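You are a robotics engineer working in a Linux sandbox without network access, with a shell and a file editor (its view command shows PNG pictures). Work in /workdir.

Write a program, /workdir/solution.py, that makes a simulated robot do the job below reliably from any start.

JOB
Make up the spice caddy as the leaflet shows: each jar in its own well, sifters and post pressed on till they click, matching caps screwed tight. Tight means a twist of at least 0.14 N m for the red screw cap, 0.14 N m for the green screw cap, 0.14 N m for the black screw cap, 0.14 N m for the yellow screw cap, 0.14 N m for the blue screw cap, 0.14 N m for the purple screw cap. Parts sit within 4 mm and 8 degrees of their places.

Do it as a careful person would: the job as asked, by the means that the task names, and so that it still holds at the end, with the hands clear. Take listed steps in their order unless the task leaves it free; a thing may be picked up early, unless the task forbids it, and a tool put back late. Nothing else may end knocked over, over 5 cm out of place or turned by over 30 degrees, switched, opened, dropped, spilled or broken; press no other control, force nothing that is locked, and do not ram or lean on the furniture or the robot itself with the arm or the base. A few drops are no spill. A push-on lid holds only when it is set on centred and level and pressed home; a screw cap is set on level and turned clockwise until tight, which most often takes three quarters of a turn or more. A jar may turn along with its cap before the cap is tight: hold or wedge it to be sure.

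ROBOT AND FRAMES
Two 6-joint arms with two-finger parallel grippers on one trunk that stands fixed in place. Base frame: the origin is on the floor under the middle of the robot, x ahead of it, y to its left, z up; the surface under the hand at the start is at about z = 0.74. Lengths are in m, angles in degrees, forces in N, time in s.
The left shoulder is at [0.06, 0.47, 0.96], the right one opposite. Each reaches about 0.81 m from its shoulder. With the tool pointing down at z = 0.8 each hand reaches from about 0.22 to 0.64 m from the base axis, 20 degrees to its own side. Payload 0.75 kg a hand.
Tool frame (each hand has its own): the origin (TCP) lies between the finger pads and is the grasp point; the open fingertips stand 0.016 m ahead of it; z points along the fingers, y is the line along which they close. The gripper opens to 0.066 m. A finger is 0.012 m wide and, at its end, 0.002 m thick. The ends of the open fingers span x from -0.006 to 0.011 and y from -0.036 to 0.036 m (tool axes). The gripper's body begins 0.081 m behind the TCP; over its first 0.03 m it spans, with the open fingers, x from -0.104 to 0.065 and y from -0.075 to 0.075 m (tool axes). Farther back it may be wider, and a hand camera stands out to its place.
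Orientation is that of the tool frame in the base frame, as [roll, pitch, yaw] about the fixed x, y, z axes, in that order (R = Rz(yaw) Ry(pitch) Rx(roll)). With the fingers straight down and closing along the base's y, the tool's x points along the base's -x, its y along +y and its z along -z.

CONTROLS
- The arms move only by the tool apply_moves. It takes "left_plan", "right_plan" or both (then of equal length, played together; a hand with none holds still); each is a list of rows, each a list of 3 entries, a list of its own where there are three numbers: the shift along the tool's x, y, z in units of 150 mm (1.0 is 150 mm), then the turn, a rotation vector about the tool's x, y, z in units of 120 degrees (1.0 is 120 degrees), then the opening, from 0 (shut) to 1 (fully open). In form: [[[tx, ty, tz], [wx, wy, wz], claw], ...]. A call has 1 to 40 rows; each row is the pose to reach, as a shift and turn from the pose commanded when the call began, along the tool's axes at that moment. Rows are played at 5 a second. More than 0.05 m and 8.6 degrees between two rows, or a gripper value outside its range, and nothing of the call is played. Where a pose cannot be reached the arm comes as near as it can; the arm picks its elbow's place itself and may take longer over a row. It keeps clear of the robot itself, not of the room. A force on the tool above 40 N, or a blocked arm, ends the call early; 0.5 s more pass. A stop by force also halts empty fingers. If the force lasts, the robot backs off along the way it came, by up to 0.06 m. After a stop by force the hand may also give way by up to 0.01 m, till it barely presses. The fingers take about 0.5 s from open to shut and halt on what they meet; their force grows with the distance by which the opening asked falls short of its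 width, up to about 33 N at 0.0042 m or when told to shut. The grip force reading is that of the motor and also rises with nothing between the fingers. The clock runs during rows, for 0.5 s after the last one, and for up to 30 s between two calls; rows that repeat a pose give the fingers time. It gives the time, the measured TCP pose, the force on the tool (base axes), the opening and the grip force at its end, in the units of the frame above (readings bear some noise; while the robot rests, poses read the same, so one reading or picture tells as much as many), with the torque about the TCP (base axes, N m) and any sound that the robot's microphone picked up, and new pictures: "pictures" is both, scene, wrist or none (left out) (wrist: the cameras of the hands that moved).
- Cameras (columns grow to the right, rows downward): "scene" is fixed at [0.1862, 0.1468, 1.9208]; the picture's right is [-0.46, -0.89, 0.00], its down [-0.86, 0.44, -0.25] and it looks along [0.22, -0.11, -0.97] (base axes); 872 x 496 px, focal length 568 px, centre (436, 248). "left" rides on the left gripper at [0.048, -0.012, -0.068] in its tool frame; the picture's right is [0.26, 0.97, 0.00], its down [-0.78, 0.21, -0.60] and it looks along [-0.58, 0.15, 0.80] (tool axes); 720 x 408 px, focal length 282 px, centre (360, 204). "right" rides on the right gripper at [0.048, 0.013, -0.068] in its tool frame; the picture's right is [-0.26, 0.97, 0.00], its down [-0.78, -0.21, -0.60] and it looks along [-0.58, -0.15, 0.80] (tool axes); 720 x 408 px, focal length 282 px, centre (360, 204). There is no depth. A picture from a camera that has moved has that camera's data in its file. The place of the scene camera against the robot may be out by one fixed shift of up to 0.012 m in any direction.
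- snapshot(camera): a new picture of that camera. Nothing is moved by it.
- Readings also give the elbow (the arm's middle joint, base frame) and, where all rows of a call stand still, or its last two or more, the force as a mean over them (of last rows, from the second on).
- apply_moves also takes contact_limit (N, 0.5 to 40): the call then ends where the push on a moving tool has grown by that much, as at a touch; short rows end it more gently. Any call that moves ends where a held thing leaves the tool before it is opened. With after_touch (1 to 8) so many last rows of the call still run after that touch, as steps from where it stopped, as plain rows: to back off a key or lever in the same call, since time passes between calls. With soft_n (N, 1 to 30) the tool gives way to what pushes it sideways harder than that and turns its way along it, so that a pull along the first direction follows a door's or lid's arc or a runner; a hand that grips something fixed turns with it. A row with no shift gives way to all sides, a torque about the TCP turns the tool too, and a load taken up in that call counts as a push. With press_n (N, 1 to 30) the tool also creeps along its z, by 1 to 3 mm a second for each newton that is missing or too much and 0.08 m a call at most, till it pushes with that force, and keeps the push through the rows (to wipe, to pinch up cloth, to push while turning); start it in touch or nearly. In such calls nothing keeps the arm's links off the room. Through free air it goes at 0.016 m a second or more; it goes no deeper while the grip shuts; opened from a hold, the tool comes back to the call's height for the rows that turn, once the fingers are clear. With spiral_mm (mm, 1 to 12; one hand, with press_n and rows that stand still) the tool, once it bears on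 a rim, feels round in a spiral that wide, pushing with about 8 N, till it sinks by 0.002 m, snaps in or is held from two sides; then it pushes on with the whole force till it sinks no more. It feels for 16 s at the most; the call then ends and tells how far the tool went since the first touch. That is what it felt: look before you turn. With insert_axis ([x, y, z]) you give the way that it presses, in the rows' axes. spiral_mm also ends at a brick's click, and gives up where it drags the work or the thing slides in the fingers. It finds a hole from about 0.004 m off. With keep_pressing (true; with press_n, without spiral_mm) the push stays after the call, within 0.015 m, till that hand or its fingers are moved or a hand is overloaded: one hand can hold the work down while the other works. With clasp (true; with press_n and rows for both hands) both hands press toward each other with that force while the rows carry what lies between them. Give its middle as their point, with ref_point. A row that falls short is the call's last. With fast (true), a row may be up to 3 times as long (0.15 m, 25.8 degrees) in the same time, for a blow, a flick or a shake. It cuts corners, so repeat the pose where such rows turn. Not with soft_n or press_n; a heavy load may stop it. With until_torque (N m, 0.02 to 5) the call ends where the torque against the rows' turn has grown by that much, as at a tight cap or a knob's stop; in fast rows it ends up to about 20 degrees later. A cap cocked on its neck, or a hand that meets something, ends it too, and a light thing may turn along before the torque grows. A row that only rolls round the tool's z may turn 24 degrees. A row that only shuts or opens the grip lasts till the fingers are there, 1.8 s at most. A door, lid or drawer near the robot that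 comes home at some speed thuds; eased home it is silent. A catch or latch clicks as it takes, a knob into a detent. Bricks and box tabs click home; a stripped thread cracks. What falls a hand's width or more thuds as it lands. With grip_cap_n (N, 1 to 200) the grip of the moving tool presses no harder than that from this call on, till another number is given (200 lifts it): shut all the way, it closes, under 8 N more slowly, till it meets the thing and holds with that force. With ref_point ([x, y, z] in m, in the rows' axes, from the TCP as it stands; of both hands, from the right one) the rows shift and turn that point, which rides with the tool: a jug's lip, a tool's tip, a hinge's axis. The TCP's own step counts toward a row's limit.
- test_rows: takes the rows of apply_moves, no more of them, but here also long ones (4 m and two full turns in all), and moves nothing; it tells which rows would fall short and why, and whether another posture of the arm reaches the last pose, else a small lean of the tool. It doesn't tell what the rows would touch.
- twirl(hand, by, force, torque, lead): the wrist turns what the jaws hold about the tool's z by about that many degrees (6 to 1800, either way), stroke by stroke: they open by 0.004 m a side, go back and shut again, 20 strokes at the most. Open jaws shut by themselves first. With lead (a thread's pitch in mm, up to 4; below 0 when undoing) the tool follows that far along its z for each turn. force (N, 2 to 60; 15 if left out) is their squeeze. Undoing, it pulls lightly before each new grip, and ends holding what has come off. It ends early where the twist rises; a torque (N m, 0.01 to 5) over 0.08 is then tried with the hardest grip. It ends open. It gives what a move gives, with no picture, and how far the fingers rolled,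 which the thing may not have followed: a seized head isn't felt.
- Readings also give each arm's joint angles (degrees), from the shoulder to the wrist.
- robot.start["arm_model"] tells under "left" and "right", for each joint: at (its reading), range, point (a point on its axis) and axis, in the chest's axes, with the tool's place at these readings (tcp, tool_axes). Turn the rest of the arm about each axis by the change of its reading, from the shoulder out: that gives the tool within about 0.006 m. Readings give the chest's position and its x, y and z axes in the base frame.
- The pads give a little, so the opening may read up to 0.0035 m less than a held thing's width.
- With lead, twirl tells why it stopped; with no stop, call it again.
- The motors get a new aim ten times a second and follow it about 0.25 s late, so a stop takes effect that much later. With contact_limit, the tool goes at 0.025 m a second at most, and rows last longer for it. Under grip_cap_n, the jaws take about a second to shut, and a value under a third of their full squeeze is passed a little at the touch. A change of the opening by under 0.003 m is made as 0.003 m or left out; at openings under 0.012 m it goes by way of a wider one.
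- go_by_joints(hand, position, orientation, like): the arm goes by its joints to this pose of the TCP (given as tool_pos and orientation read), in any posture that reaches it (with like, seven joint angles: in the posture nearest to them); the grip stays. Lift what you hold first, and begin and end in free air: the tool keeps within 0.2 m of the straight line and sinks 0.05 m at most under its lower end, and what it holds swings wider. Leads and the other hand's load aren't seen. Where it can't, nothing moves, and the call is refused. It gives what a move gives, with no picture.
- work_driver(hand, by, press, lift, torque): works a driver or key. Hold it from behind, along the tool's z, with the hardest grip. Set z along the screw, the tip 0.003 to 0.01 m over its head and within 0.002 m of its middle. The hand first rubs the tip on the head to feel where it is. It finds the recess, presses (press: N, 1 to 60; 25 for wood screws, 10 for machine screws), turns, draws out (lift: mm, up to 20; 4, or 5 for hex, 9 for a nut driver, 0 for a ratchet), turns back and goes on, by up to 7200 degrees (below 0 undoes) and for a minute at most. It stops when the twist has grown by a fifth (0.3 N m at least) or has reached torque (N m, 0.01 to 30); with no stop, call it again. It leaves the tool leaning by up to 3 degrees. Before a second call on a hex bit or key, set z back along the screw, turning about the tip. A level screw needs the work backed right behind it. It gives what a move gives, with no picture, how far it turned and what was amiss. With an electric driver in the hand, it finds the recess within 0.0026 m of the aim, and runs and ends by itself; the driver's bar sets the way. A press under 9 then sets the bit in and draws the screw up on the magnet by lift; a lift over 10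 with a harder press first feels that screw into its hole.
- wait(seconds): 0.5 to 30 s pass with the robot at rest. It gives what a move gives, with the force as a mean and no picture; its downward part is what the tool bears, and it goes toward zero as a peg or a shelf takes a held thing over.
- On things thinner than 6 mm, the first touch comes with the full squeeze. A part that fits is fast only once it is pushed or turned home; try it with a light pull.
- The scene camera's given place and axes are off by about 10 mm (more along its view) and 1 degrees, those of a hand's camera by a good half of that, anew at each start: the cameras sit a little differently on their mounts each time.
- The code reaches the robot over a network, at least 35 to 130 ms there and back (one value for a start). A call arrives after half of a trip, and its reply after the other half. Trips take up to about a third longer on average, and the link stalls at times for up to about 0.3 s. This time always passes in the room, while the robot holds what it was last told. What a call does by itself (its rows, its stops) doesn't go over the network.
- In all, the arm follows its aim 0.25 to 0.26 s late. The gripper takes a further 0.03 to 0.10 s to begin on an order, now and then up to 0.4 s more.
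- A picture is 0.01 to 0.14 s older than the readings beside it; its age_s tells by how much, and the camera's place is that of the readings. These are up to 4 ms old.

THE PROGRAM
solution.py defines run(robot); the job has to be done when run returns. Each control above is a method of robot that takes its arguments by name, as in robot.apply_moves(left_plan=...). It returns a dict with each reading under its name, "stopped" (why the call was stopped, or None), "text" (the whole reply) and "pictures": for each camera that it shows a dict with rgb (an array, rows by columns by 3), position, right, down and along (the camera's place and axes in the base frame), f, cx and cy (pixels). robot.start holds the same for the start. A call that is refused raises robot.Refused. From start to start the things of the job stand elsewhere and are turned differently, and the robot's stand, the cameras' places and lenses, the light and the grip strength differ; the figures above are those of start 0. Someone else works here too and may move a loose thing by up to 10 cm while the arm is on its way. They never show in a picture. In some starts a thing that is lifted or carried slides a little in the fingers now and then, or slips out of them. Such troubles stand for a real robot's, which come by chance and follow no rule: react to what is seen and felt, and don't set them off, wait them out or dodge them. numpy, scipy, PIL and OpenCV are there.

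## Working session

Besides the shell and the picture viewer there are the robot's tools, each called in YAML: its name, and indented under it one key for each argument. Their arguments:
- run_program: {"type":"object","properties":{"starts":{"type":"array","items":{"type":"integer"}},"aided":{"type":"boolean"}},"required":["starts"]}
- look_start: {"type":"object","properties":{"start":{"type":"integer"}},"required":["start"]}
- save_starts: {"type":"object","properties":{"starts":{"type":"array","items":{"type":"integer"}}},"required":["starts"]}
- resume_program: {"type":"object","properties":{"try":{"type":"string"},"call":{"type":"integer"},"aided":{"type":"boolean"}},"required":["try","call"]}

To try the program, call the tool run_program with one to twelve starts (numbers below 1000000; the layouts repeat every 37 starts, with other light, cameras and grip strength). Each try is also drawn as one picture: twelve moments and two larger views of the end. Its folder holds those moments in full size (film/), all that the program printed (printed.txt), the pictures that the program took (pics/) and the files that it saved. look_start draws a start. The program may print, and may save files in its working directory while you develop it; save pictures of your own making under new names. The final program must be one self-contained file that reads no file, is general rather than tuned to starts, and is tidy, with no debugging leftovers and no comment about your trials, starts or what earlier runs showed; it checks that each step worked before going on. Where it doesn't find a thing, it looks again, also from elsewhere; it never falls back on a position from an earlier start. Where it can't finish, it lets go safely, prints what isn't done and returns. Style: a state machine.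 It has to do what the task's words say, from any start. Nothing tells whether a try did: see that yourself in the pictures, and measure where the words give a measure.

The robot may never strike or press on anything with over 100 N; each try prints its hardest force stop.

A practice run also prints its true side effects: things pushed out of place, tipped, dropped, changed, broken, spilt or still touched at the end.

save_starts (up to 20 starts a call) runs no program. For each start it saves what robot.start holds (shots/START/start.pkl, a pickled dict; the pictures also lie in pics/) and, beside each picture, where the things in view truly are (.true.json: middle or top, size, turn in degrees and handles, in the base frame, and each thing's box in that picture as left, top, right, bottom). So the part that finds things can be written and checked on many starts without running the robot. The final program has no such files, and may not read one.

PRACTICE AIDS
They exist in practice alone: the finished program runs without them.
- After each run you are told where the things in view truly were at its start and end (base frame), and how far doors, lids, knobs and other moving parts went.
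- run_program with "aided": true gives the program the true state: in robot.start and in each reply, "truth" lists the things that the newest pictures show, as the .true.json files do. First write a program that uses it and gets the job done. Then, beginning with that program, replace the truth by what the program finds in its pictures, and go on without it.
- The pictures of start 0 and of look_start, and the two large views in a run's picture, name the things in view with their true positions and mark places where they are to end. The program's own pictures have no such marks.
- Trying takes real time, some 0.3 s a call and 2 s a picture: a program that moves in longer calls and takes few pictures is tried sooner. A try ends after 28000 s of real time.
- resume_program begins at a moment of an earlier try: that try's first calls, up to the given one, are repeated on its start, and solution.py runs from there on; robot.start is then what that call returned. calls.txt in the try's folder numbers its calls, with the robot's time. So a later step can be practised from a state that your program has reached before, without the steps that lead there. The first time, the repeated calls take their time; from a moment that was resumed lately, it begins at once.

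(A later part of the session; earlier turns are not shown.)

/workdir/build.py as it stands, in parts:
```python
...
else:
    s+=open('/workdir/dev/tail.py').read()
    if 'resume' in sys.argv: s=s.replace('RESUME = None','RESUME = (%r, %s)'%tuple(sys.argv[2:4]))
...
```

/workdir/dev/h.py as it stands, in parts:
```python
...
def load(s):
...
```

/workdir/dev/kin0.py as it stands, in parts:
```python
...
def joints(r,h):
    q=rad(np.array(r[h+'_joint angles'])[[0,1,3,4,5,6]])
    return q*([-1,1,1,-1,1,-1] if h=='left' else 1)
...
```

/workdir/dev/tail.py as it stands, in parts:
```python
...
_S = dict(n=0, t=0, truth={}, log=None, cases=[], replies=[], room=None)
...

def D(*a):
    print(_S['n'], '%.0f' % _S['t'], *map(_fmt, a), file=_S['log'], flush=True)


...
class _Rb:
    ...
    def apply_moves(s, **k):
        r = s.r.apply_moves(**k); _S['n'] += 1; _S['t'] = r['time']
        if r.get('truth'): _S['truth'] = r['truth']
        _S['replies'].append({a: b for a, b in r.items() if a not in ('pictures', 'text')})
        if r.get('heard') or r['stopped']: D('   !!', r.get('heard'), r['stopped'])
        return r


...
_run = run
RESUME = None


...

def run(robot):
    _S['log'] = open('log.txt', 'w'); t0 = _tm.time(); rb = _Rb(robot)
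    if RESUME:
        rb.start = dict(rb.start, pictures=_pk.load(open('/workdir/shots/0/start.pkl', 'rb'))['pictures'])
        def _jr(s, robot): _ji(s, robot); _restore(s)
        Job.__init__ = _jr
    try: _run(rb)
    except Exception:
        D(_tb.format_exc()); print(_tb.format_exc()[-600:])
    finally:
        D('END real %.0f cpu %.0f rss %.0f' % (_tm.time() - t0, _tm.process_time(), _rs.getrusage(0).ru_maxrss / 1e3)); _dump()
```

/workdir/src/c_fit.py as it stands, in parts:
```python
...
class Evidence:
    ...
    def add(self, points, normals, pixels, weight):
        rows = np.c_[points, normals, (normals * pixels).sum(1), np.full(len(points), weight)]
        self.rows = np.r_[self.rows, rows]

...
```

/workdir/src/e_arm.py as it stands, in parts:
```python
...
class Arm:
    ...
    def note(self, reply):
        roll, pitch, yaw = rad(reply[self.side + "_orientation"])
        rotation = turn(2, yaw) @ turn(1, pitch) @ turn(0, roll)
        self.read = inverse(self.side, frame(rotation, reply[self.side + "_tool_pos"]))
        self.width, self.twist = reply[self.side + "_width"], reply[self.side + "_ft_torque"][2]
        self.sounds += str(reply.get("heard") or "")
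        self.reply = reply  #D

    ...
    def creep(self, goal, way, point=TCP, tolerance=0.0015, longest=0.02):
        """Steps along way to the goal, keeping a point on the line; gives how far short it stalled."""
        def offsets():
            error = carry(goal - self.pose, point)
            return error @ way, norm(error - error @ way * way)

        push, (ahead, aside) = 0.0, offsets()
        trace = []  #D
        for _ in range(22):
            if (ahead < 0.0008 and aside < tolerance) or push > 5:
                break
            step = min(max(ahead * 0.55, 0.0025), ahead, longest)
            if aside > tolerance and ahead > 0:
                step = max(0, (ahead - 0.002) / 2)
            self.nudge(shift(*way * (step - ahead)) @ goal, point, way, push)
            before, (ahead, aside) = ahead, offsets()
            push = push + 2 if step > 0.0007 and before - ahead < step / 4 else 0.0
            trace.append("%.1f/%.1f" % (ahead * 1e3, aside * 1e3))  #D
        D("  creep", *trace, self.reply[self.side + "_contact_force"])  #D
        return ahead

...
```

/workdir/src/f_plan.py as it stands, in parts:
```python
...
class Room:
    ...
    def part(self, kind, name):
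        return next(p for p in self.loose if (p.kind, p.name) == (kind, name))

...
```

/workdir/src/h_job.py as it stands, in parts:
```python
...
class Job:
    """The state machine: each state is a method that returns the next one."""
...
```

```bash
cd /workdir && cat > dev/ed.py <<'EOF'
import glob
def sub(f,a,b,n=1):
    f=f if '/' in f else glob.glob(f'/workdir/src/{f}_*.py')[0]
    s=open(f).read();assert s.count(a)>=1 and (n==0 or s.count(a)==n),(f,a,s.count(a));open(f,'w').write(s.replace(a,b))
def cut(f,a,b,new):
    f=f if '/' in f else glob.glob(f'/workdir/src/{f}_*.py')[0]
    s=open(f).read();i=s.index(a);j=s.index(b,i+1) if b else len(s);open(f,'w').write(s[:i]+new+s[j:])
EOF
python3 - <<'EOF'
from dev.ed import *
sub('dev/tail.py',"        r = s.r.apply_moves(**k);","        if _tm.time() - _T0 > LIMIT or _S['n'] > STOP or _S.get('tr', 0) > 14: raise TimeoutError('dev limit')\n        r = s.r.apply_moves(**k);")
sub('dev/tail.py',"RESUME = None","RESUME = None\n_T0, LIMIT, STOP = _tm.time(), 4000, 2600")
sub('dev/tail.py',"def D(*a):\n","def D(*a):\n    if a[0] == 'TROUBLE': _S['tr'] = _S.get('tr', 0) + 1\n")
cut('h','def run(robot)',None,'''def run(robot):
    job = Job(robot)
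    state = job.choose
    for step in range(MOST_STEPS + 10):
        if step >= MOST_STEPS:
            job.give_up()
        try:
            D("STATE", state.__name__, job.part, job.arm.side)  #D
            state = state()
        except (Trouble, robot.Refused) as trouble:
            D("TROUBLE", job.part, trouble)  #D
            job.part.failures += 1
            job.part.trouble, state = str(trouble), job.recover
        if state is None:
            break
    job.report()
''')
EOF
sed -n 76,330p runs/016_start45/log.txt | grep -v "STATE\|plans" | cut -c1-165 | head -110
```

```text
108 212 berth [0.437 0.17 ] pepper jar thyme jar
112 217  update pepper jar p0.9/1.0 o0.72/66 w2 [0.4843 0.2616 0.7918] t1.0 err[ 2 -2  0] tt0 #4 moved [ 0.7  0.7 -0.1]
119 223   creep 33.5/5.2 16.4/1.7 8.3/1.6 6.8/1.7 4.2/1.7 0.1/0.5 [-3.2, 0.9, 0.1]
120 224  grip 0.0428
122 227  hold pepper jar p1.0/1.0 o0.61/35 w1 [0.4841 0.2629 0.8123] t1.7 err[ 2 -2 -1] tt0 #6 slid [ 1.   1.8  0.2 -1.3  0.5  0. ] 0.0428
124 231  hold pepper jar p1.0/1.0 o0.76/34 w1 [0.3844 0.48   0.8279] t0.6 err[ 3 -2  1] tt2 #7 slid [ 0.2 -0.3  0.1  0.1  0.  -0.2] 0.0428
130 236   creep 13.2/1.7 5.2/2.5 2.8/2.3 2.7/2.2 2.6/2.5 2.4/3.5 [0.3, -4.2, 17.3]
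135 241  update pepper jar p0.0/0.0 o0.62/19 w1 [0.388  0.4777 0.8034] t0.3 err[ 2 -2  1] tt0 #8 moved [-2.1  0.4  1.4]
135 241 berth [0.437 0.17 ] thyme jar
139 246  update thyme jar p1.0/1.0 o0.67/67 w2 [0.5584 0.271  0.792 ] t0.8 err[ 2 -3  0] tt0 #9 moved [0.6 0.5 0. ]
145 251   creep 35.7/1.1 18.6/0.1 9.1/1.2 3.7/1.0 -1.7/0.1 [9.5, -4.2, -3.2]
146 253  grip 0.0428
148 255  hold thyme jar p1.0/1.0 o0.76/34 w1 [0.5586 0.2713 0.8123] t1.4 err[ 3 -3  0] tt0 #11 slid [ 0.7  1.4 -0.5 -1.   0.5 -1.9] 0.0428
150 258  hold thyme jar p1.0/1.0 o0.75/34 w1 [0.5633 0.4825 0.8236] t1.4 err[ 3 -3  1] tt1 #13 slid [ 0.6  0.5  0.4 -0.3  0.1  0.2] 0.0428
156 263   creep 12.7/2.5 4.8/0.8 3.1/1.5 2.9/1.8 3.0/2.0 2.9/1.9 [0.4, 0.3, 11.1]
161 269  update thyme jar p0.0/0.0 o0.67/19 w1 [0.5687 0.479  0.803 ] t0.3 err[ 3 -3  1] tt0 #14 moved [ 0.1 -0.3  1. ]
161 269 berth [0.437 0.17 ]
165 275  update caddy p7.0/7.0 o0.00/0 w2 [0.5065 0.0893 0.7585] t0.1 err[ 2 -3  0] tt0 #15 moved [-0.1  0.1  0.1]
171 280   creep 27.7/2.1 15.3/0.9 7.0/1.2 3.5/0.7 0.5/0.7 [-0.8, -0.1, 1.9]
172 281  grip 0.0343
182 293  update caddy p9.0/9.0 o0.00/0 w2 [0.4355 0.1652 0.7587] t0.2 err[ 2 -3  0] tt0 #16 moved [3.1 0.2 0.3]
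186 298  update onion jar p1.0/1.0 o0.75/66 w2 [0.4971 0.3757 0.8024] t1.1 err[ 3 -3  0] tt0 #17 moved [ 0.7 -0.4  0.4]
193 304   creep 42.7/0.7 20.8/0.1 10.1/0.3 5.2/0.2 1.2/0.2 -0.3/0.2 [0.6, 0.7, 2.0]
194 305  grip 0.0428
196 307  hold onion jar p1.0/1.0 o0.65/35 w1 [0.4976 0.3755 0.8252] t1.4 err[ 3 -2  0] tt0 #19 slid [ 0.3  1.9 -0.6 -0.7  0.4 -0.5] 0.0428
200 313  update caddy p2.5/2.5 o0.00/0 w2 [0.4355 0.1652 0.7587] t0.4 err[ 2 -3  0] tt0 #20 moved [0.  0.1 0. ]
202 315  update caddy p5.0/5.0 o0.00/0 w3 [0.4355 0.1651 0.759 ] t0.2 err[ 1 -3  1] tt0 #21 moved [-0.  -0.2  0.3]
204 317  hold onion jar p1.0/1.0 o0.51/35 w1 [0.4804 0.0866 0.8458] t0.6 err[ 2 -3 -2] tt1 #23 slid [ 0.5  0.3  1.7 -0.5 -0.7  1.4] 0.0428
220 330   creep 7.0/0.7 4.4/1.4 2.7/0.7 2.7/1.8 2.1/1.6 3.8/1.2 3.7/0.8 -2.9/1.7 2.6/1.2 2.5/2.3 1.1/1.6 1.0/1.5 0.8/1.2 2.1/1.3 -1.0/1.3 -2.6/0.3 [8.8, -8.0, -4.0]
223 332   creep 2.8/1.6 1.6/0.6 -0.8/0.5 [-8.2, 7.7, -1.0]
228 336   creep 13.8/1.0 7.1/0.6 3.9/0.7 1.2/0.5 0.1/0.4 [-0.6, 1.1, 0.3]
236 347  update onion jar p1.0/1.0 o0.66/68 w1 [0.48   0.0845 0.8016] t0.7 err[ 2 -2  0] tt0 #24 moved [0.2 0.9 0.3]
238 350  update onion jar p2.0/2.0 o0.68/115 w3 [0.4798 0.0844 0.8019] t0.2 err[ 2 -3  0] tt0 #25 moved [ 0.1 -0.3  0.3]
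238 350  check onion jar aside 0.5 high -0.6 tilt 0.2 False
242 357  update salt jar p1.0/1.0 o0.74/68 w2 [0.3835 0.3987 0.803 ] t1.3 err[ 3 -3  1] tt0 #26 moved [ 0.4 -1.1  0.1]
248 362   creep 33.9/0.3 15.9/0.3 7.3/1.0 3.4/0.5 -0.5/0.4 [0.7, 0.5, 3.1]
249 363  grip 0.0428
251 366  hold salt jar p1.0/1.0 o0.64/34 w1 [0.3841 0.3981 0.8263] t0.8 err[ 3 -3  0] tt0 #27 slid [ 0.2  2.7 -0.6 -0.2  0.2  0. ] 0.0428
255 374  update caddy p3.0/3.0 o0.00/0 w2 [0.4354 0.1654 0.7595] t0.3 err[ 1 -3  1] tt0 #29 moved [-0.2  0.2  0.6]
258 381  update caddy p3.5/4.5 o0.00/0 w3 [0.4354 0.1654 0.7596] t0.4 err[ 1 -3  1] tt0 #30 moved [-0.   0.   0.1]
260 383  update caddy p4.0/5.0 o0.00/0 w4 [0.4355 0.1653 0.7594] t0.2 err[ 2 -3  1] tt0 #31 moved [ 0.1 -0.1 -0.2]
262 387  hold salt jar p1.0/1.0 o0.70/35 w1 [0.4824 0.1639 0.8472] t0.8 err[ 1 -3 -1] tt1 #32 slid [ 0.5  0.7  0.2 -0.7  0.1  4.7] 0.0428
284 404   creep 5.0/1.9 2.2/0.5 1.3/1.1 0.8/0.4 0.5/1.0 0.5/1.9 0.3/2.0 -0.0/1.0 -1.3/1.5 -1.2/1.5 -1.5/1.0 1.6/0.6 1.9/1.4 2.0/0.6 2.2/0.7 2.4/0.4 -4.1/2.7 -0.8/1.5
289 408   creep 9.2/0.5 5.6/1.4 0.9/2.7 0.8/2.2 0.4/1.0 [0.7, 0.1, -0.7]
294 412   creep 16.5/0.4 9.6/0.8 6.5/0.8 1.0/1.3 0.7/1.3 [-5.3, 4.9, 0.2]
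302 426  update salt jar p2.0/2.0 o0.67/72 w2 [0.4806 0.1631 0.8019] t0.4 err[ 2 -3  0] tt0 #34 moved [-0.1 -1.1 -0.5]
302 426  check salt jar aside 1.7 high -1.0 tilt 0.4 False
306 432  update mustard jar p0.0/0.0 o0.83/66 w2 [0.4948 0.4797 0.8025] t0.8 err[ 4 -3  0] tt0 #35 moved [ 0.8 -0.3  0.5]
312 437   creep 32.5/1.5 14.7/2.0 8.2/1.6 4.0/0.3 -0.2/1.4 [-2.1, 0.3, 1.1]
313 438  grip 0.0428
315 440  hold mustard jar p1.0/1.0 o0.81/34 w1 [0.4948 0.4797 0.826 ] t0.6 err[ 3 -3  1] tt0 #36 slid [ 1.   1.5  0.4 -1.1  0.4 -0.5] 0.0428
319 449  update caddy p2.5/2.5 o0.00/0 w2 [0.4354 0.1653 0.7593] t0.3 err[ 1 -3  1] tt0 #37 moved [ 0.   0.  -0.1]
321 451  update caddy p3.5/3.5 o0.00/0 w3 [0.4355 0.1653 0.7592] t0.3 err[ 1 -3  1] tt0 #38 moved [ 0.   0.  -0.1]
323 455  update caddy p5.5/5.5 o0.00/0 w4 [0.4355 0.1652 0.7591] t0.2 err[ 1 -3  1] tt0 #39 moved [ 0.1 -0.1 -0.1]
325 459  hold mustard jar p1.0/1.0 o0.76/35 w1 [0.4843 0.2433 0.8482] t1.6 err[ 2 -4  0] tt1 #40 slid [-0.2  1.6 -0.   0.1 -0.2  2. ] 0.0428
333 465   creep 9.4/1.5 6.1/1.6 3.6/0.4 1.5/1.6 -0.7/0.8 -2.3/1.5 -2.4/1.4 -1.6/0.7 [-5.5, 3.0, -2.2]
336 467   creep 4.3/0.4 2.4/0.6 0.2/0.4 [1.0, -0.5, 0.0]
344 474   creep 16.9/0.3 10.5/0.7 5.2/0.7 2.1/0.6 0.8/0.6 0.8/0.7 0.8/0.7 0.8/0.6 [0.3, -0.3, 12.3]
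352 484  update mustard jar p0.0/0.0 o0.77/94 w2 [0.4842 0.2443 0.8021] t0.4 err[ 2 -3  0] tt0 #41 moved [ 0.7 -0.4 -0.6]
352 484  check mustard jar aside 1.2 high -0.8 tilt 0.4 False
356 492  update pepper jar p0.0/1.0 o0.67/19 w1 [0.3874 0.4774 0.8046] t0.5 err[ 1 -3  3] tt0 #42 moved [-0.4 -0.3  1.2]
358 494  update pepper jar p0.0/0.0 o0.73/44 w2 [0.3889 0.4772 0.8024] t0.5 err[ 3 -3  0] tt0 #43 moved [ 1.1 -0.5 -1. ]
365 500   creep 33.4/1.5 16.9/1.6 8.6/1.0 3.2/0.6 0.4/0.4 [0.2, -0.1, 1.3]
366 502  grip 0.0462
368 504  hold pepper jar p0.0/0.0 o0.71/12 w0 [0.3877 0.479  0.8289] t1.4 err[ 1 -2  3] tt0 #45 slid [ 0.3 -0.6 -0.1  3.3 -0.1 -1.9] 0.0462
372 510  update caddy p0.5/1.5 o0.00/0 w1 [0.4357 0.1654 0.7591] t0.2 err[ 2 -3  1] tt0 #46 moved [ 0.2  0.1 -0. ]
375 518  update caddy p1.0/2.0 o0.00/0 w2 [0.4358 0.1655 0.7592] t0.5 err[ 2 -3  1] tt0 #47 moved [0.3 0.4 0.2]
378 527  update caddy p1.5/4.0 o0.00/0 w3 [0.4357 0.1654 0.7587] t0.6 err[ 2 -3  0] tt0 #48 moved [ 0.3  0.2 -0.4]
378 527 TROUBLE pepper jar the caddy is not where it was
381 530  hold pepper jar p0.0/0.0 o0.71/12 w0 [0.3665 0.2011 0.8983] t26.1 err[ 1 -2  1] tt28 #49 slid [ 0.1 -0.8 -0.  -1.2 -0.1  0.7] 0.0449
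385 536  update caddy p1.5/2.5 o0.00/0 w1 [0.4356 0.1654 0.759 ] t0.2 err[ 2 -3  1] tt0 #50 moved [ 0.1  0.2 -0. ]
387 541  update caddy p2.5/3.5 o0.00/0 w2 [0.4357 0.1652 0.759 ] t0.3 err[ 2 -3  1] tt0 #51 moved [ 0.3 -0.  -0. ]
389 546  update caddy p3.5/5.0 o0.00/0 w3 [0.4357 0.1654 0.759 ] t0.3 err[ 2 -3  1] tt0 #52 moved [-0.1  0.3 -0. ]
391 548  hold pepper jar p0.0/0.0 o0.71/12 w0 [0.384  0.0809 0.8509] t0.6 err[ 1 -3  1] tt2 #53 slid [ 0.1 -0.6  0.  -0.4  0.   0.2] 0.0449
404 559   creep 10.9/2.7 5.1/1.5 5.1/0.8 2.9/0.2 1.5/1.0 1.6/1.0 1.6/1.3 2.0/2.0 1.7/1.1 1.6/1.0 1.5/2.3 0.5/0.9 0.5/0.4 [-2.1, 2.7, -2.0]
411 564   creep 8.3/1.1 5.9/1.1 5.9/2.3 4.7/1.8 4.6/1.8 4.6/1.8 4.6/1.7 [-0.2, 1.9, 6.5]
414 566   creep 27.4/1.5 27.3/1.6 27.2/1.5 [-4.9, 8.3, 18.5]
416 569  hold pepper jar p0.0/0.0 o0.65/12 w0 [0.3857 0.0887 0.8322] t1.8 err[ 1 -2  0] tt3 #54 slid [ 0.1  0.9  0.  -0.   0.1  0.1] 0.0449
420 572   creep -4.4/1.6 -2.5/1.3 -2.4/1.3 -1.2/0.5 [5.7, -7.7, -4.1]
425 576   creep 6.2/0.3 2.6/0.9 2.6/0.9 2.5/0.9 2.5/0.8 [-1.2, 0.0, 10.9]
428 578   creep 25.2/0.7 24.3/1.4 24.3/1.3 [-6.8, 6.0, 18.6]
430 580  hold pepper jar p0.0/0.0 o0.65/12 w0 [0.3876 0.0843 0.8371] t3.9 err[ 1 -4  0] tt1 #57 slid [ 0.  -3.7 -0.  -0.4 -0.3 -0.3] 0.0445
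433 583   creep 3.4/1.0 3.6/1.0 0.2/0.6 [0.3, -0.1, 0.1]
437 586   creep 5.4/0.7 5.4/0.6 5.3/0.5 5.3/0.4 [-0.5, 1.8, 13.9]
440 589   creep 28.2/2.5 28.2/3.0 28.2/3.0 [-5.3, 2.2, 18.3]
442 591  hold pepper jar p0.0/0.0 o0.71/12 w0 [0.3896 0.0864 0.8343] t1.3 err[ 0 -5  0] tt9 #59 slid [-0.3  1.1  0.  -0.6 -0.7 -0.2] 0.0442
449 597   creep -1.5/2.4 -1.2/2.0 0.5/1.9 0.2/1.5 0.5/1.2 0.5/1.4 0.4/0.1 [-6.2, 6.1, -2.5]
454 601   creep 3.6/0.6 2.5/0.9 2.5/0.9 2.4/1.2 2.3/1.6 [-1.0, -1.6, 11.5]
457 603   creep 25.1/1.7 25.1/1.9 25.0/2.3 [-4.5, 2.8, 17.1]
459 605  hold pepper jar p0.0/0.0 o0.72/13 w1 [0.385  0.0881 0.8345] t1.5 err[ 0 -4  1] tt9 #61 slid [-0.   0.9  0.   0.6 -0.3 -0.4] 0.0442
463 609   creep 0.1/2.2 -0.1/0.9 -0.0/0.9 -0.0/0.2 [3.0, -4.8, -2.8]
468 613   creep 3.9/2.0 3.6/2.4 4.0/1.9 4.0/1.8 4.0/1.9 [-7.3, 6.2, 5.6]
471 615   creep 26.6/2.0 26.8/3.6 26.3/5.0 [-4.9, 0.1, 18.9]
473 617  hold pepper jar p0.0/0.0 o0.50/12 w0 [0.3893 0.0856 0.8222] t10.1 err[ -1  -8 -15] tt12 #63 slid [-0.3 -9.7 -1.  -0.7 -0.9 15.7] 0.0439
477 621   creep -1.2/2.4 -0.8/2.3 1.2/1.0 -1.2/0.6 [7.2, -8.9, -3.0]
483 626   creep 4.6/0.9 2.7/0.8 1.5/0.5 -2.3/3.7 -3.8/2.0 -3.6/1.4 [3.8, -4.2, -3.1]
487 629   creep 13.3/1.8 13.3/3.5 12.9/5.2 12.9/5.3 [0.7, -5.0, 12.4]
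488 630 TROUBLE pepper jar the pepper jar does not go in
491 633  hold pepper jar p1.0/1.0 o0.80/40 w1 [0.3916 0.0892 0.8789] t26.7 err[ 1 -3  0] tt26 #65 slid [ -2.   26.   -1.4  -8.7   1.3 -12.8] 0.0435
493 638  hold pepper jar p1.0/1.0 o0.78/40 w1 [0.4243 0.4179 0.8259] t0.8 err[ 3 -3  1] tt0 #66 slid [-0.8  0.4 -0.5 -0.2  0.1  0.1] 0.0435
499 643   creep 11.3/3.6 4.6/3.3 2.9/3.0 2.8/3.3 2.8/3.5 2.8/3.3 [-1.2, -1.1, 11.3]
504 649  update pepper jar p1.0/1.0 o0.69/47 w1 [0.4299 0.4186 0.8016] t0.3 err[ 3 -2  0] tt0 #67 moved [ 0.   0.5 -0.4]
508 653  update thyme jar p0.0/1.0 o0.67/19 w1 [0.5682 0.4787 0.8044] t0.6 err[ 2 -3  2] tt0 #68 moved [-0.3 -0.3  1.4]
510 658  update thyme jar p0.0/1.0 o0.67/19 w1 [0.5683 0.4788 0.8043] t0.5 err[ 2 -3  2] tt0 #69 moved [-0.2 -0.2  1.3]
512 662  update thyme jar p2.0/2.0 o0.69/114 w3 [0.5689 0.4793 0.8028] t0.2 err[ 3 -3  1] tt0 #70 moved [-0.1  0.2 -0.3]
519 668   creep 31.5/0.2 14.2/0.0 6.5/0.3 3.0/0.4 0.5/0.4 [0.9, 0.1, 1.8]
520 670  grip 0.0428
522 672  hold thyme jar p1.0/1.0 o0.71/12 w1 [0.567  0.479  0.8239] t0.4 err[ 3 -3  1] tt1 #71 slid [-0.4 -0.3 -0.2 -0.6  0.  -0.7] 0.0428
526 680  update caddy p3.5/4.5 o0.00/0 w2 [0.4357 0.1651 0.7588] t0.0 err[ 2 -3  0] tt0 #72 moved [-0.  -0.4 -0.2]
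528 685  update caddy p4.4/5.5 o0.00/0 w3 [0.4356 0.1651 0.7584] t0.3 err[ 2 -3  0] tt0 #73 moved [-0.2  0.  -0.4]
```

```bash
cd /workdir && cat > dev/tr.py <<'EOF'
"""python3 dev/tr.py RUNDIR [context] [from_call] : context of the first of each kind of trouble"""
import sys,re
L=[l.rstrip() for l in open(f'/workdir/runs/{sys.argv[1]}/log.txt') if 'STATE' not in l and 'plans' not in l]
k=int(sys.argv[2]) if sys.argv[2:] else 4;n0=int(sys.argv[3]) if sys.argv[3:] else 0;seen=set();last=-1
for i,l in enumerate(L):
    if 'TROUBLE' in l and int(l.split()[0])>=n0:
        key=re.sub(r'\d+','',l.split('TROUBLE')[1])
        if key in seen: continue
        seen.add(key)
        if i-k>last+1: print('..')
        for x in L[max(i-k,last+1):i+1]: print(re.sub(r' +',' ',re.sub(r'^(\d+) \d+',r'\1',x))[:150])
        last=i
EOF
python3 dev/tr.py 016_start45 4 500
```

```text
..
874 update mustard sifter p1.0/1.0 o0.83/53 w1 [ 0.4089 -0.0376 0.7438] t0.6 err[ 2 -3 -2] tt0 #123 moved [ 0.6 0.1 -2.2]
878 update pepper sifter p1.9/2.0 o0.72/107 w2 [ 0.4111 -0.4454 0.7437] t2.5 err[ 125 -328 -2] tt0 #124 moved [-0.1 -1.3 -2.3]
886 creep 20.2/2.3 10.1/1.8 3.6/2.8 2.3/1.3 2.3/1.2 2.2/1.2 2.2/1.2 [-6.1, 4.5, 21.9]
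887 !! None stopped in row 1 (right hand): the force on the tool passed its limit at 53 N (the readings are from after the stop); the commanded pose i
887 TROUBLE pepper sifter stopped in row 1 (right hand): the force on the tool passed its limit at 53 N (the readings are from after the stop); the co
..
1185 !! pop None
1188 update mustard jar p0.0/1.0 o0.24/47 w0 [0.4839 0.2436 0.8011] t0.8 err[ 53 -38 3] tt90 #163 moved [-0.5 -0.5 -0.8]
1191 update mustard jar p0.0/2.0 o0.24/47 w0 [0.4839 0.2436 0.8011] t0.8 err[ 53 -38 3] tt90 #164 moved [-0.5 -0.5 -0.8]
1194 update mustard jar p0.0/3.0 o0.24/47 w0 [0.4839 0.2436 0.8011] t0.8 err[ 53 -38 3] tt90 #165 moved [-0.5 -0.5 -0.8]
1194 TROUBLE mustard sifter the mustard jar is not where it was
..
1511 grip 0.0449
1513 hold onion cap p0.5/0.5 o0.87/35 w1 [ 0.284 -0.0602 0.7728] t1.2 #221 slid [-0.8 0.1 -0.4 0.3 -0.2 -1.5] 0.0449
1517 update onion sifter p2.0/2.0 o0.61/103 w2 [0.4805 0.0837 0.8495] t5.6 err[ 2 -3 -1] tt0 #222 moved [ 0. -0. -0.3]
1519 hold onion cap p0.3/0.5 o0.75/36 w1 [0.479 0.0824 0.8886] t0.8 #224 slid [ 0.2 -0.3 -2.1 0.2 0.4 0.1] 0.0442
1519 TROUBLE onion cap the onion cap is not to be seen in the hand
..
1719 twist 83.4 1.6 0.26 0.0442
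1720 twist 84.9 1.6 0.39 0.0442
1721 twist 86.1 1.9 0.41 0.0439
1722 !! None stopped in row 8 (left hand): the held thing left the tool; the commanded pose is now the measured one
1722 TROUBLE pepper cap stopped in row 8 (left hand): the held thing left the tool; the commanded pose is now the measured one
1731 update pepper cap p0.0/2.0 o0.00/0 w0 [0.3892 0.0843 0.8508] t3.3 err[13 -9 4] tt0 #246 moved [ 0. -0. 0.]
1733 update pepper cap p0.0/3.0 o0.00/0 w0 [0.3892 0.0843 0.8508] t3.3 err[13 -9 4] tt0 #247 moved [ 0. -0. 0.]
1735 update pepper cap p0.0/4.0 o0.00/0 w0 [0.3892 0.0843 0.8508] t3.3 err[13 -9 4] tt0 #248 moved [ 0. -0. 0.]
1735 TROUBLE pepper cap the pepper cap is not where it was
1785 TROUBLE pepper cap the pepper cap is nowhere to be seen
..
1933 update thyme cap p1.0/1.0 o0.61/56 w1 [0.3829 0.1697 0.8499] t1.8 err[ 2 -3 1] tt0 #259 moved [ 0.4 0.6 -0.6]
1938 creep 19.5/1.7 9.0/1.3 2.3/2.2 1.0/0.4 -0.6/0.7 [-1.3, 0.4, 2.2]
1939 cap grip 0.0449
1942 !! None stopped in row 8 (left hand): the held thing left the tool; the commanded pose is now the measured one
1942 TROUBLE thyme cap stopped in row 8 (left hand): the held thing left the tool; the commanded pose is now the measured one
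1951 update thyme cap p0.0/2.0 o0.00/0 w0 [0.3829 0.1697 0.8499] t1.8 err[ 9 -5 3] tt0 #260 moved [ 0. 0. -0.]
1953 update thyme cap p0.0/3.0 o0.00/0 w0 [0.3829 0.1697 0.8499] t1.8 err[ 9 -5 3] tt0 #261 moved [ 0. 0. -0.]
1955 update thyme cap p0.0/4.0 o0.00/0 w0 [0.3829 0.1697 0.8499] t1.8 err[ 9 -5 3] tt0 #262 moved [ 0. 0. -0.]
1955 TROUBLE thyme cap the thyme cap is not where it was
2005 TROUBLE thyme cap the thyme cap is nowhere to be seen
..
2090 update paprika cap p0.0/2.0 o0.00/0 w0 [ 0.2888 -0.0145 0.753 ] t0.3 err[-3 56 0] tt0 #269 moved [0. 0. 0.]
2093 update paprika cap p0.0/3.0 o0.00/0 w0 [ 0.2888 -0.0145 0.753 ] t0.3 err[-3 56 0] tt0 #270 moved [0. 0. 0.]
2095 update paprika cap p0.0/4.0 o0.00/0 w0 [ 0.2888 -0.0145 0.753 ] t0.3 err[-3 56 0] tt0 #271 moved [0. 0. 0.]
2097 update paprika cap p0.0/5.0 o0.00/0 w0 [ 0.2888 -0.0145 0.753 ] t0.3 err[-3 56 0] tt0 #272 moved [0. 0. 0.]
2097 TROUBLE paprika cap the paprika cap is not where it was
..
2121 hold paprika cap p1.0/1.0 o0.87/36 w1 [ 0.2938 -0.0726 0.773 ] t1.1 err[ 1 -3 -1] tt0 #274 slid [-0.5 -0.1 0.3 -0.2 -0.1 -1.2] 0.0445
2125 update paprika sifter p0.0/2.0 o0.00/0 w0 [0.3924 0.2458 0.8505] t4.1 err[11 -8 -1] tt0 #275 moved [0. 0. 0.]
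2127 update paprika sifter p0.0/3.0 o0.00/0 w0 [0.3924 0.2458 0.8505] t4.1 err[11 -8 -1] tt0 #276 moved [0. 0. 0.]
2130 update paprika sifter p0.0/4.0 o0.00/0 w0 [0.3924 0.2458 0.8505] t4.1 err[11 -8 -1] tt0 #277 moved [0. 0. 0.]
2130 TROUBLE paprika cap the paprika sifter is not where it was
..
2158 hold onion cap p1.0/1.0 o0.79/36 w1 [0.383 0.3987 0.7908] t1.2 #283 slid [ 0.1 -0.4 -0.1 -0.2 0.1 -1.4] 0.0445
2162 update onion sifter p0.0/2.0 o0.00/0 w0 [0.4805 0.0837 0.8495] t5.6 err[23 -2 -1] tt0 #284 moved [0. 0. 0.]
2164 update onion sifter p0.0/3.0 o0.00/0 w0 [0.4805 0.0837 0.8495] t5.6 err[23 -2 -1] tt0 #285 moved [0. 0. 0.]
2166 update onion sifter p0.0/4.0 o0.00/0 w0 [0.4805 0.0837 0.8495] t5.6 err[23 -2 -1] tt0 #286 moved [0. 0. 0.]
2166 TROUBLE onion cap the onion sifter is not where it was
..
2461 creep 9.8/1.8 4.2/1.5 3.5/1.0 3.5/0.8 3.4/0.6 3.4/0.7 [-6.7, -0.9, 15.8]
2466 update paprika cap p1.0/1.0 o0.85/56 w1 [0.4476 0.4987 0.7632] t0.5 err[ 4 -3 0] tt0 #347 moved [ 0.5 -0.5 0.2]
2470 update post p0.0/0.0 o0.74/113 w2 [0.6114 0.4337 0.7617] t85.0 #348 moved [ 1.3 -0.8 -0.7]
2473 !! None stopped in row 1 (left hand): the force on the tool passed its limit at 41 N (the readings are from after the stop); the commanded pose i
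2473 TROUBLE post stopped in row 1 (left hand): the force on the tool passed its limit at 41 N (the readings are from after the stop); the commanded p
2481 update post p0.0/0.0 o0.79/108 w2 [0.6115 0.4332 0.7618] t85.3 #349 moved [ 0.2 -0.5 0.4]
2488 creep 32.0/24.0 7.7/41.6 6.2/6.6 6.6/7.2 6.7/7.9 6.9/9.2 [-1.5, -0.1, 1.3]
2488 TROUBLE post the fingers did not get round the post
```

```bash
cd /workdir && cat > dev/lg.py <<'EOF'
"""python3 dev/lg.py RUNDIR a b [r] : log lines of calls a..b; r = raw replies"""
import sys,re,pickle
d,a,b=sys.argv[1],int(sys.argv[2]),int(sys.argv[3])
if 'r' in sys.argv[4:]:
    R=pickle.load(open(f'/workdir/runs/{d}/dump.pkl','rb'))['replies'];h='right' if 'R' in sys.argv else 'left';key=[x for x in sys.argv[4:] if len(x)>1]
    for n in range(a,b+1):
        r=R[n-1];print(n,r[h+'_joint angles'][:2]+r[h+'_joint angles'][3:],r[h+'_tool_pos'],[round(x) for x in r[h+'_contact_force']],r[h+'_ft_torque'][2],r[h+'_width'],*[(t['centre'],t['yaw'],t['tilt']) for k in key for t in r.get('truth',[]) if k in t['name']])
else:
    for l in open(f'/workdir/runs/{d}/log.txt'):
        if l[0].isdigit() and a<=int(l.split()[0])<=b and ('STATE' not in l or 's' in sys.argv): print(re.sub(r' +',' ',re.sub(r'^(\d+) \d+',r'\1',l.rstrip()))[:160])
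EOF
python3 dev/lg.py 016_start45 1130 1188; python3 dev/lg.py 016_start45 1713 1723 r 'black' caddy;  python3 dev/lg.py 016_start45 1939 1943 r; python3 dev/lg.py 016_start45 2470 2474 r;python3 dev/lg.py 016_start45 2481 2486 r
```

```text
1132 creep 22.0/1.7 12.0/0.6 4.6/0.3 1.6/1.6 1.6/1.6 2.0/1.2 1.7/1.5 1.8/0.9 1.8/0.7 1.7/0.7 1.8/0.9 [1.1, -1.3, 15.6]
1133 grip 0.0367
1135 hold mustard sifter p0.4/0.8 o0.79/37 w1 [ 0.4072 -0.035 0.758 ] t0.6 err[ 1 -3 -2] tt1 #156 slid [-0.1 0.1 -1. 0.8 0.3 0.3] 0.0367
1139 update mustard jar p1.0/1.0 o0.66/39 w1 [0.4842 0.2442 0.8028] t0.7 err[ 1 -3 1] tt0 #157 moved [-0.4 1. 1.1]
1141 update mustard jar p1.0/1.0 o0.54/63 w2 [0.4841 0.2436 0.8019] t0.6 err[ 1 -3 0] tt0 #158 moved [-0.8 -0.9 -0.9]
1143 hold mustard sifter p0.9/1.0 o0.80/37 w1 [0.484 0.2441 0.88 ] t4.8 err[ 2 -3 0] tt1 #159 slid [ 0.2 5. -1.7 -1.1 -0. 1.5] 0.0367
1151 creep 12.1/1.3 8.2/1.0 5.9/0.7 2.8/0.8 1.3/0.9 0.9/1.3 0.2/1.3 -0.0/0.7 [-0.3, -0.8, 1.2]
1154 creep 3.4/1.8 2.5/0.6 -0.3/0.5 [-4.8, 2.4, 0.8]
1159 creep 4.6/0.9 3.3/1.0 2.8/1.1 2.6/1.0 2.5/0.9 [-0.9, 2.1, 9.7]
1160 press 9 [-1.3, 0.6, 11.6] 0.8666
1161 press 15 [2.7, -2.0, 17.6] 0.866
1162 !! snap None
1162 press 20 [2.0, -0.6, 21.9] 0.8655 snap
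1170 update mustard sifter p2.0/2.0 o0.80/103 w2 [0.4843 0.2439 0.8505] t6.3 err[ 1 -3 0] tt0 #160 moved [-0.3 0.7 -0.3]
1170 check mustard sifter aside 1.1 high -0.3 tilt 6.3 True
1170 plans mustard sifter [(0.2, 'left', 0, True)]
1174 update mustard sifter p2.0/2.0 o0.85/104 w2 [0.4851 0.2442 0.8498] t2.3 err[ 2 -3 -1] tt0 #161 moved [ 0.5 -0.1 -0.7]
1181 creep 21.1/3.1 12.0/1.0 5.3/0.8 3.7/0.2 1.2/0.6 0.6/0.9 [-0.3, 0.6, 1.6]
1182 grip 0.0367
1184 hold mustard sifter p0.6/0.8 o0.73/36 w1 [0.4835 0.2444 0.8717] t1.1 err[ 2 -3 -1] tt1 #162 slid [ 1.3 -1.7 0.1 0.3 0.4 -0.1] 0.0367
1185 !! pop None
1188 update mustard jar p0.0/1.0 o0.24/47 w0 [0.4839 0.2436 0.8011] t0.8 err[ 53 -38 3] tt90 #163 moved [-0.5 -0.5 -0.8]
1713 [49.8, 36.7, 75.9, -1.9, 67.7, -59.0] [0.3891, 0.0897, 0.8502] [-1, 2, 2] 0.32 0.0445 ([0.387, 0.088, 0.847], 167.0, 1) ([0.434, 0.167, 0.769], -91.0, 0)
1714 [49.5, 36.7, 76.0, -1.8, 67.7, -77.6] [0.3908, 0.0914, 0.85] [1, 2, 0] -0.3 0.0442 ([0.387, 0.088, 0.847], 168.0, 0) ([0.434, 0.167, 0.769], -91.0, 0)
1715 [49.5, 36.7, 76.0, -1.8, 67.7, -77.6] [0.3908, 0.0915, 0.8501] [-1, 2, 0] 0.07 0.0442 ([0.387, 0.088, 0.847], 168.0, 0) ([0.434, 0.167, 0.769], -91.0, 0)
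1716 [49.5, 36.7, 76.0, -1.8, 67.6, -79.3] [0.3911, 0.091, 0.85] [3, -2, 0] 0.05 0.0442 ([0.387, 0.088, 0.847], 166.0, 0) ([0.434, 0.167, 0.769], -91.0, 0)
1717 [49.5, 36.7, 76.0, -1.8, 67.5, -80.7] [0.3911, 0.0909, 0.8497] [2, -1, 2] 0.21 0.0442 ([0.387, 0.087, 0.847], 164.0, 0) ([0.434, 0.167, 0.769], -91.0, 0)
1718 [49.5, 36.7, 76.0, -1.7, 67.5, -81.9] [0.3912, 0.0912, 0.8496] [1, -1, 2] 0.21 0.0442 ([0.387, 0.088, 0.847], 163.0, 0) ([0.434, 0.167, 0.769], -91.0, 0)
1719 [49.5, 36.7, 76.0, -1.7, 67.5, -83.4] [0.3912, 0.0914, 0.8497] [1, -1, 3] 0.26 0.0442 ([0.387, 0.088, 0.847], 162.0, 0) ([0.434, 0.167, 0.769], -91.0, 0)
1720 [49.4, 36.6, 76.1, -1.7, 67.5, -85.0] [0.3913, 0.0915, 0.8498] [1, -2, 2] 0.39 0.0442 ([0.387, 0.088, 0.847], 161.0, 0) ([0.434, 0.167, 0.769], -91.0, 0)
1721 [49.4, 36.6, 76.1, -1.7, 67.5, -86.1] [0.3916, 0.0918, 0.8498] [0, -1, 0] 0.41 0.0439 ([0.387, 0.088, 0.847], 161.0, 0) ([0.434, 0.167, 0.769], -91.0, 0)
1722 [49.2, 36.5, 75.3, -2.1, 66.9, -157.8] [0.3979, 0.0884, 0.8553] [-1, 0, 0] -0.08 0.0 ([0.367, 0.1, 0.85], 161.0, 7) ([0.426, 0.17, 0.769], -94.0, 0)
1723 [49.2, 36.5, 75.2, -2.0, 66.9, -157.6] [0.3984, 0.0883, 0.8556] [3, -3, 0] -0.1 0.0 ([0.367, 0.1, 0.85], 161.0, 7) ([0.426, 0.17, 0.769], -94.0, 0)
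1939 [43.5, 25.3, 96.1, -1.9, 58.4, 159.9] [0.3822, 0.1725, 0.85] [-3, 1, 3] 0.04 0.0449
1940 [43.4, 25.3, 96.2, -1.7, 58.7, 50.4] [0.3806, 0.1732, 0.8491] [0, 0, 2] 0.1 0.0449
1941 [43.2, 25.4, 96.3, -1.8, 58.5, -59.3] [0.3822, 0.1747, 0.848] [0, -1, 3] 0.33 0.0449
1942 [41.6, 25.3, 95.6, -2.6, 57.5, -138.2] [0.3981, 0.1802, 0.8522] [1, 0, 0] -0.04 0.0
1943 [41.6, 25.3, 95.6, -2.7, 57.6, -138.1] [0.3983, 0.1806, 0.8525] [0, 1, -2] -0.01 0.0
2470 [25.4, 32.6, 102.9, -61.8, 44.0, -77.0] [0.5421, 0.3761, 0.8184] [1, 1, 14] -0.27 0.066
2471 [25.4, 32.6, 102.9, -61.8, 44.0, -77.0] [0.5421, 0.3761, 0.8184] [0, 2, 13] -0.18 0.053
2472 [23.2, 34.4, 100.4, -62.6, 42.9, -77.2] [0.559, 0.3876, 0.8152] [-9, 8, 30] -1.1 0.053
2473 [22.9, 35.0, 99.3, -63.0, 42.9, -77.7] [0.5651, 0.3879, 0.8155] [0, 0, 0] -0.09 0.053
2474 [23.0, 35.0, 99.4, -63.0, 42.7, -77.6] [0.5648, 0.3875, 0.8149] [2, 0, -3] -0.04 0.053
2481 [22.9, 28.3, 112.6, -75.9, 30.9, -53.6] [0.5339, 0.3772, 0.8142] [-4, 3, 13] -0.74 0.0649
2482 [22.9, 28.3, 112.6, -75.9, 30.8, -53.7] [0.534, 0.377, 0.8142] [-5, 4, 11] -0.53 0.053
2483 [19.6, 30.8, 110.1, -78.9, 29.7, -52.8] [0.5529, 0.3975, 0.8081] [-10, 11, 29] -2.14 0.053
2484 [16.4, 33.7, 107.9, -81.6, 29.9, -49.8] [0.566, 0.4236, 0.7965] [6, 18, 17] -0.99 0.053
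2485 [20.9, 36.9, 107.8, -81.7, 29.7, -49.5] [0.5527, 0.3869, 0.7696] [-8, 7, 14] 0.06 0.0537
2486 [20.9, 36.8, 107.6, -81.1, 29.2, -50.3] [0.5532, 0.3851, 0.7698] [-2, 3, 3] 0.06 0.0534
```

```bash
cd /workdir && python3 dev/tr.py 016_start48 2 | grep -v "thyme cap\|paprika cap\|thyme sifter p0.0\|paprika sifter p0.0"; echo; head -1500 runs/016_start54/log.txt > /tmp/l && cp /tmp/l runs/016_start54/log.txt; python3 dev/tr.py 016_start54 3 | grep -v "pepper cap"
```

```text
..
91 found post p0.0/0.0 o0.79/391 w6 [0.6168 0.3034 0.7557] t90.3 #-1
121 TROUBLE mustard jar the mustard jar is nowhere to be seen
155 TROUBLE mustard jar the mustard jar is nowhere to be seen
158 route margin 0.0003 False 3 [0.002 0.044] [[0.63, 0.57, 0.93], [0.3, 0.44, 1.03]]
158 TROUBLE mustard jar there is no clear way
..
251 update pepper jar p0.0/1.0 o0.24/50 w0 [0.4179 0.4391 0.8 ] t0.1 err[ 1 2 -2] tt0 #17 moved [-2. 1. -2.]
253 update pepper jar p0.0/1.0 o0.28/69 w0 [0.4184 0.4389 0.8001] t0.4 err[ 1 2 -2] tt0 #18 moved [-1.3 1. -1.9]
253 TROUBLE pepper jar the pepper jar is not where it was
..
732 grip 0.0366
734 hold onion sifter p0.0/0.8 o0.00/0 w0 [0.2816 0.0208 0.7661] t0.9 err[-4 2 -2] tt0 #88 slid [-0. -0. -0. 0. -0. 0.] 0.0366
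734 TROUBLE onion sifter the onion sifter is not to be seen in the hand
..
893 hold thyme sifter p0.9/1.0 o0.76/37 w1 [ 0.3979 -0.4473 0.7718] t1.7 err[-2 2 0] tt0 #112 slid [-0.6 1.3 -0.1 0. -0.4 0.3] 0.037
895 TROUBLE thyme sifter the thyme sifter is not to be seen in the hand
..
1344 cap grip 0.0448
1347 !! None stopped in row 10 (left hand): the held thing left the tool; the commanded pose is now the measured one
1347 TROUBLE salt cap stopped in row 10 (left hand): the held thing left the tool; the commanded pose is now the measured one
..
1358 update salt cap p0.0/3.0 o0.00/0 w0 [0.4525 0.1408 0.8491] t2.5 #177 moved [0. 0. 0.]
1360 update salt cap p0.0/4.0 o0.00/0 w0 [0.4525 0.1408 0.8491] t2.5 #178 moved [0. 0. 0.]
1360 TROUBLE salt cap the salt cap is not where it was
1408 TROUBLE salt cap the salt cap is nowhere to be seen
..
..
..
..
2083 update caddy p0.0/5.0 o0.00/0 w0 [0.4062 0.1371 0.7588] t0.1 err[ 8 -4 0] tt0 #298 moved [-0. -0. 0.]
2085 update caddy p0.0/6.5 o0.00/0 w0 [0.4062 0.1371 0.7588] t0.1 err[ 8 -4 0] tt0 #299 moved [-0. -0. 0.]
2085 TROUBLE post the caddy is not where it was
..
2165 update post p0.0/0.0 o0.36/89 w0 [0.3951 0.1404 0.8661] t3.1 #315 moved [ 1.2 -2.1 13.9]
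2167 update post p0.0/0.0 o0.50/124 w2 [0.3944 0.143 0.8526] t0.1 #316 moved [ 1.2 -3.4 0.4]
2167 TROUBLE post the post is not where it was
2199 TROUBLE post the post is nowhere to be seen

..
614 update mustard sifter p1.0/1.0 o0.78/50 w1 [ 0.3566 -0.0402 0.7438] t0.5 err[ 3 1 -2] tt0 #73 moved [-0.1 0.4 -2.2]
619 update mustard sifter p2.0/2.0 o0.78/103 w2 [ 0.3576 -0.0412 0.7438] t0.7 err[ 4 0 -2] tt0 #74 moved [ 1. -1. 0.]
626 creep 18.5/3.6 9.3/1.4 7.0/1.1 6.9/1.3 6.7/2.2 7.2/1.5 [2.9, -8.7, 6.1]
626 TROUBLE mustard sifter the fingers did not get round the mustard sifter
..
1406 update onion cap p1.0/1.0 o0.60/58 w1 [0.4485 0.0561 0.8492] t1.2 #171 moved [0.4 0.2 0.7]
1410 update onion cap p2.0/2.0 o0.74/103 w2 [0.4489 0.0566 0.8496] t1.9 #172 moved [0.6 0.5 0.4]
1410 screwed onion cap high -1.9 tilt 1.9 True
1410 TROUBLE onion cap the onion cap is not down tight
..
1554 creep 17.2/0.7 8.2/0.3 3.8/0.3 0.2/0.5 [1.1, -1.1, 2.3]
1555 cap grip 0.0445
1558 !! None stopped in row 8 (left hand): the held thing left the tool; the commanded pose is now the measured one
..
1689 hold thyme cap p1.0/1.0 o0.76/36 w1 [ 0.3352 -0.1032 0.7792] t2.5 err[2 1 0] tt2 #205 slid [ 0.1 -2.3 -0.1 0.9 0.2 -0.8] 0.0443
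1695 creep 12.2/1.9 5.0/1.2 2.5/0.9 2.4/1.5 2.4/1.8 2.4/1.9 [-2.9, -5.6, 8.6]
1700 update thyme cap p1.0/1.0 o0.87/56 w1 [ 0.338 -0.0984 0.7531] t0.7 err[3 1 0] tt0 #206 moved [0.2 0.3 0.1]
1700 TROUBLE paprika cap there is no way to take the paprika cap
```

```bash
cd /workdir && ls runs/016_start54 runs/016_start48/pics | head -14; python3 dev/lg.py 016_start48 2095 2167 | cut -c1-140; python3 dev/lg.py 016_start54 1375 1400 | grep -v update | cut -c1-100; grep -n "post" runs/016_start54/log.txt | grep -v "STATE\|plans" | sed -n 2,14p | cut -c1-150
```

```text
runs/016_start48/pics:
000_left.json
000_left.png
000_right.json
000_right.png
000_scene.json
000_scene.png
003_right.json
003_right.png
006_right.json
006_right.png
009_right.json
009_right.png
013_right.json
2096 update caddy p0.0/5.5 o0.00/0 w0 [0.4062 0.1371 0.7588] t0.1 err[ 8 -4 0] tt0 #303 moved [0. 0. 0.]
2096 TROUBLE post the caddy is not where it was
2099 hold post p0.0/0.0 o0.81/38 w1 [0.5641 0.2099 0.8692] t66.6 #304 slid [-0.8 -5.3 -0. 0.7 0. -2.8] 0.0304
2099 route margin 0.0026 True 0 [0.044 0.029] [[0.54, 0.26, 0.9], [0.41, 0.51, 0.79]]
2101 hold post p0.0/0.0 o0.83/37 w1 [0.3548 0.4761 0.7868] t94.0 #305 slid [ 0.3 2.9 -1.2 -0.6 0.3 4.3] 0.0304
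2104 creep 9.4/3.3 2.7/2.0 -1.4/1.6 [-4.8, -1.5, 2.1]
2109 update post p0.0/0.0 o0.85/43 w1 [0.3668 0.4755 0.7638] t88.4 #306 moved [ 5.8 -2.4 0.5]
2109 plans post [(1.1, 'left', 45, True)]
2113 update post p0.0/0.0 o0.85/109 w2 [0.3661 0.475 0.7642] t89.9 #307 moved [-0.7 -0.7 2.3]
2120 creep 32.5/0.6 14.6/1.5 7.2/0.6 4.0/0.8 1.8/0.6 -0.8/0.7 [1.4, -1.1, 1.0]
2121 grip 0.0302
2123 hold post p0.0/0.0 o0.79/34 w1 [0.3672 0.4757 0.7868] t88.3 #308 slid [-0.2 -1.6 0.1 0.8 0.2 -1.2] 0.0302
2127 update caddy p0.0/4.5 o0.00/0 w0 [0.4062 0.1371 0.7588] t0.1 err[ 8 -4 0] tt0 #309 moved [-0. -0. 0.]
2129 update caddy p6.5/7.0 o0.00/0 w3 [0.3948 0.1428 0.7585] t0.2 err[-3 2 0] tt0 #311 moved [-11.4 5.7 -0.2]
2131 hold post p0.0/0.0 o0.81/38 w1 [0.3968 0.1468 0.894 ] t5.0 #312 slid [-0.8 -4.8 0.1 0.1 -0.2 0.2] 0.0302
2136 creep 12.6/2.9 8.0/0.8 3.9/0.8 1.9/0.6 -1.0/0.7 [-0.3, 1.3, 1.2]
2140 creep 4.3/1.4 4.1/2.0 4.1/1.9 4.1/1.9 [-0.9, 0.0, 11.2]
2143 creep 21.1/2.6 20.6/6.3 20.4/7.1 [2.4, -3.7, 21.0]
2145 hold post p0.0/0.0 o0.83/37 w1 [0.3928 0.141 0.8768] t4.9 #313 slid [-0.9 4.2 1.5 -1.7 0.5 2.7] 0.0302
2147 creep -4.4/3.2 -3.1/0.8 [1.0, -1.1, -3.5]
2150 creep 1.3/1.3 1.0/1.4 -0.4/1.3 [4.4, -6.9, 0.3]
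2153 creep 9.5/0.7 5.2/0.3 -0.4/0.9 [3.5, -4.9, 0.2]
2154 press 9 [1.6, -2.8, 10.0] 0.9086
2155 !! snap None
2155 press 15 [0.9, -0.8, 16.8] 0.9074 snap
2163 update post p0.0/0.0 o0.58/66 w1 [0.3945 0.1438 0.8522] t2.2 #314 moved [-3.3 -2.6 6.6]
2165 update post p0.0/0.0 o0.36/89 w0 [0.3951 0.1404 0.8661] t3.1 #315 moved [ 1.2 -2.1 13.9]
2167 update post p0.0/0.0 o0.50/124 w2 [0.3944 0.143 0.8526] t0.1 #316 moved [ 1.2 -3.4 0.4]
2167 TROUBLE post the post is not where it was
1382 check onion cap aside 0.6 high -0.6 tilt 0.4 False
1394 creep 15.5/0.7 10.1/1.0 8.1/1.5 8.1/1.6 7.8/1.0 -5.6/3.4 -6.1/3.0 -6.0/1.6 -3.1/0.6 [6.6, -7.6,
1395 cap grip 0.0447
1397 !! None stopped in row 12 (left hand): the torque grew by the amount asked; the commanded pose 
1398 twist 58.2 0.9 0.08 0.0447
1399 twist 59.4 1.2 0.35 0.0445
1400 twist 60.7 1.4 0.4 0.0445
```

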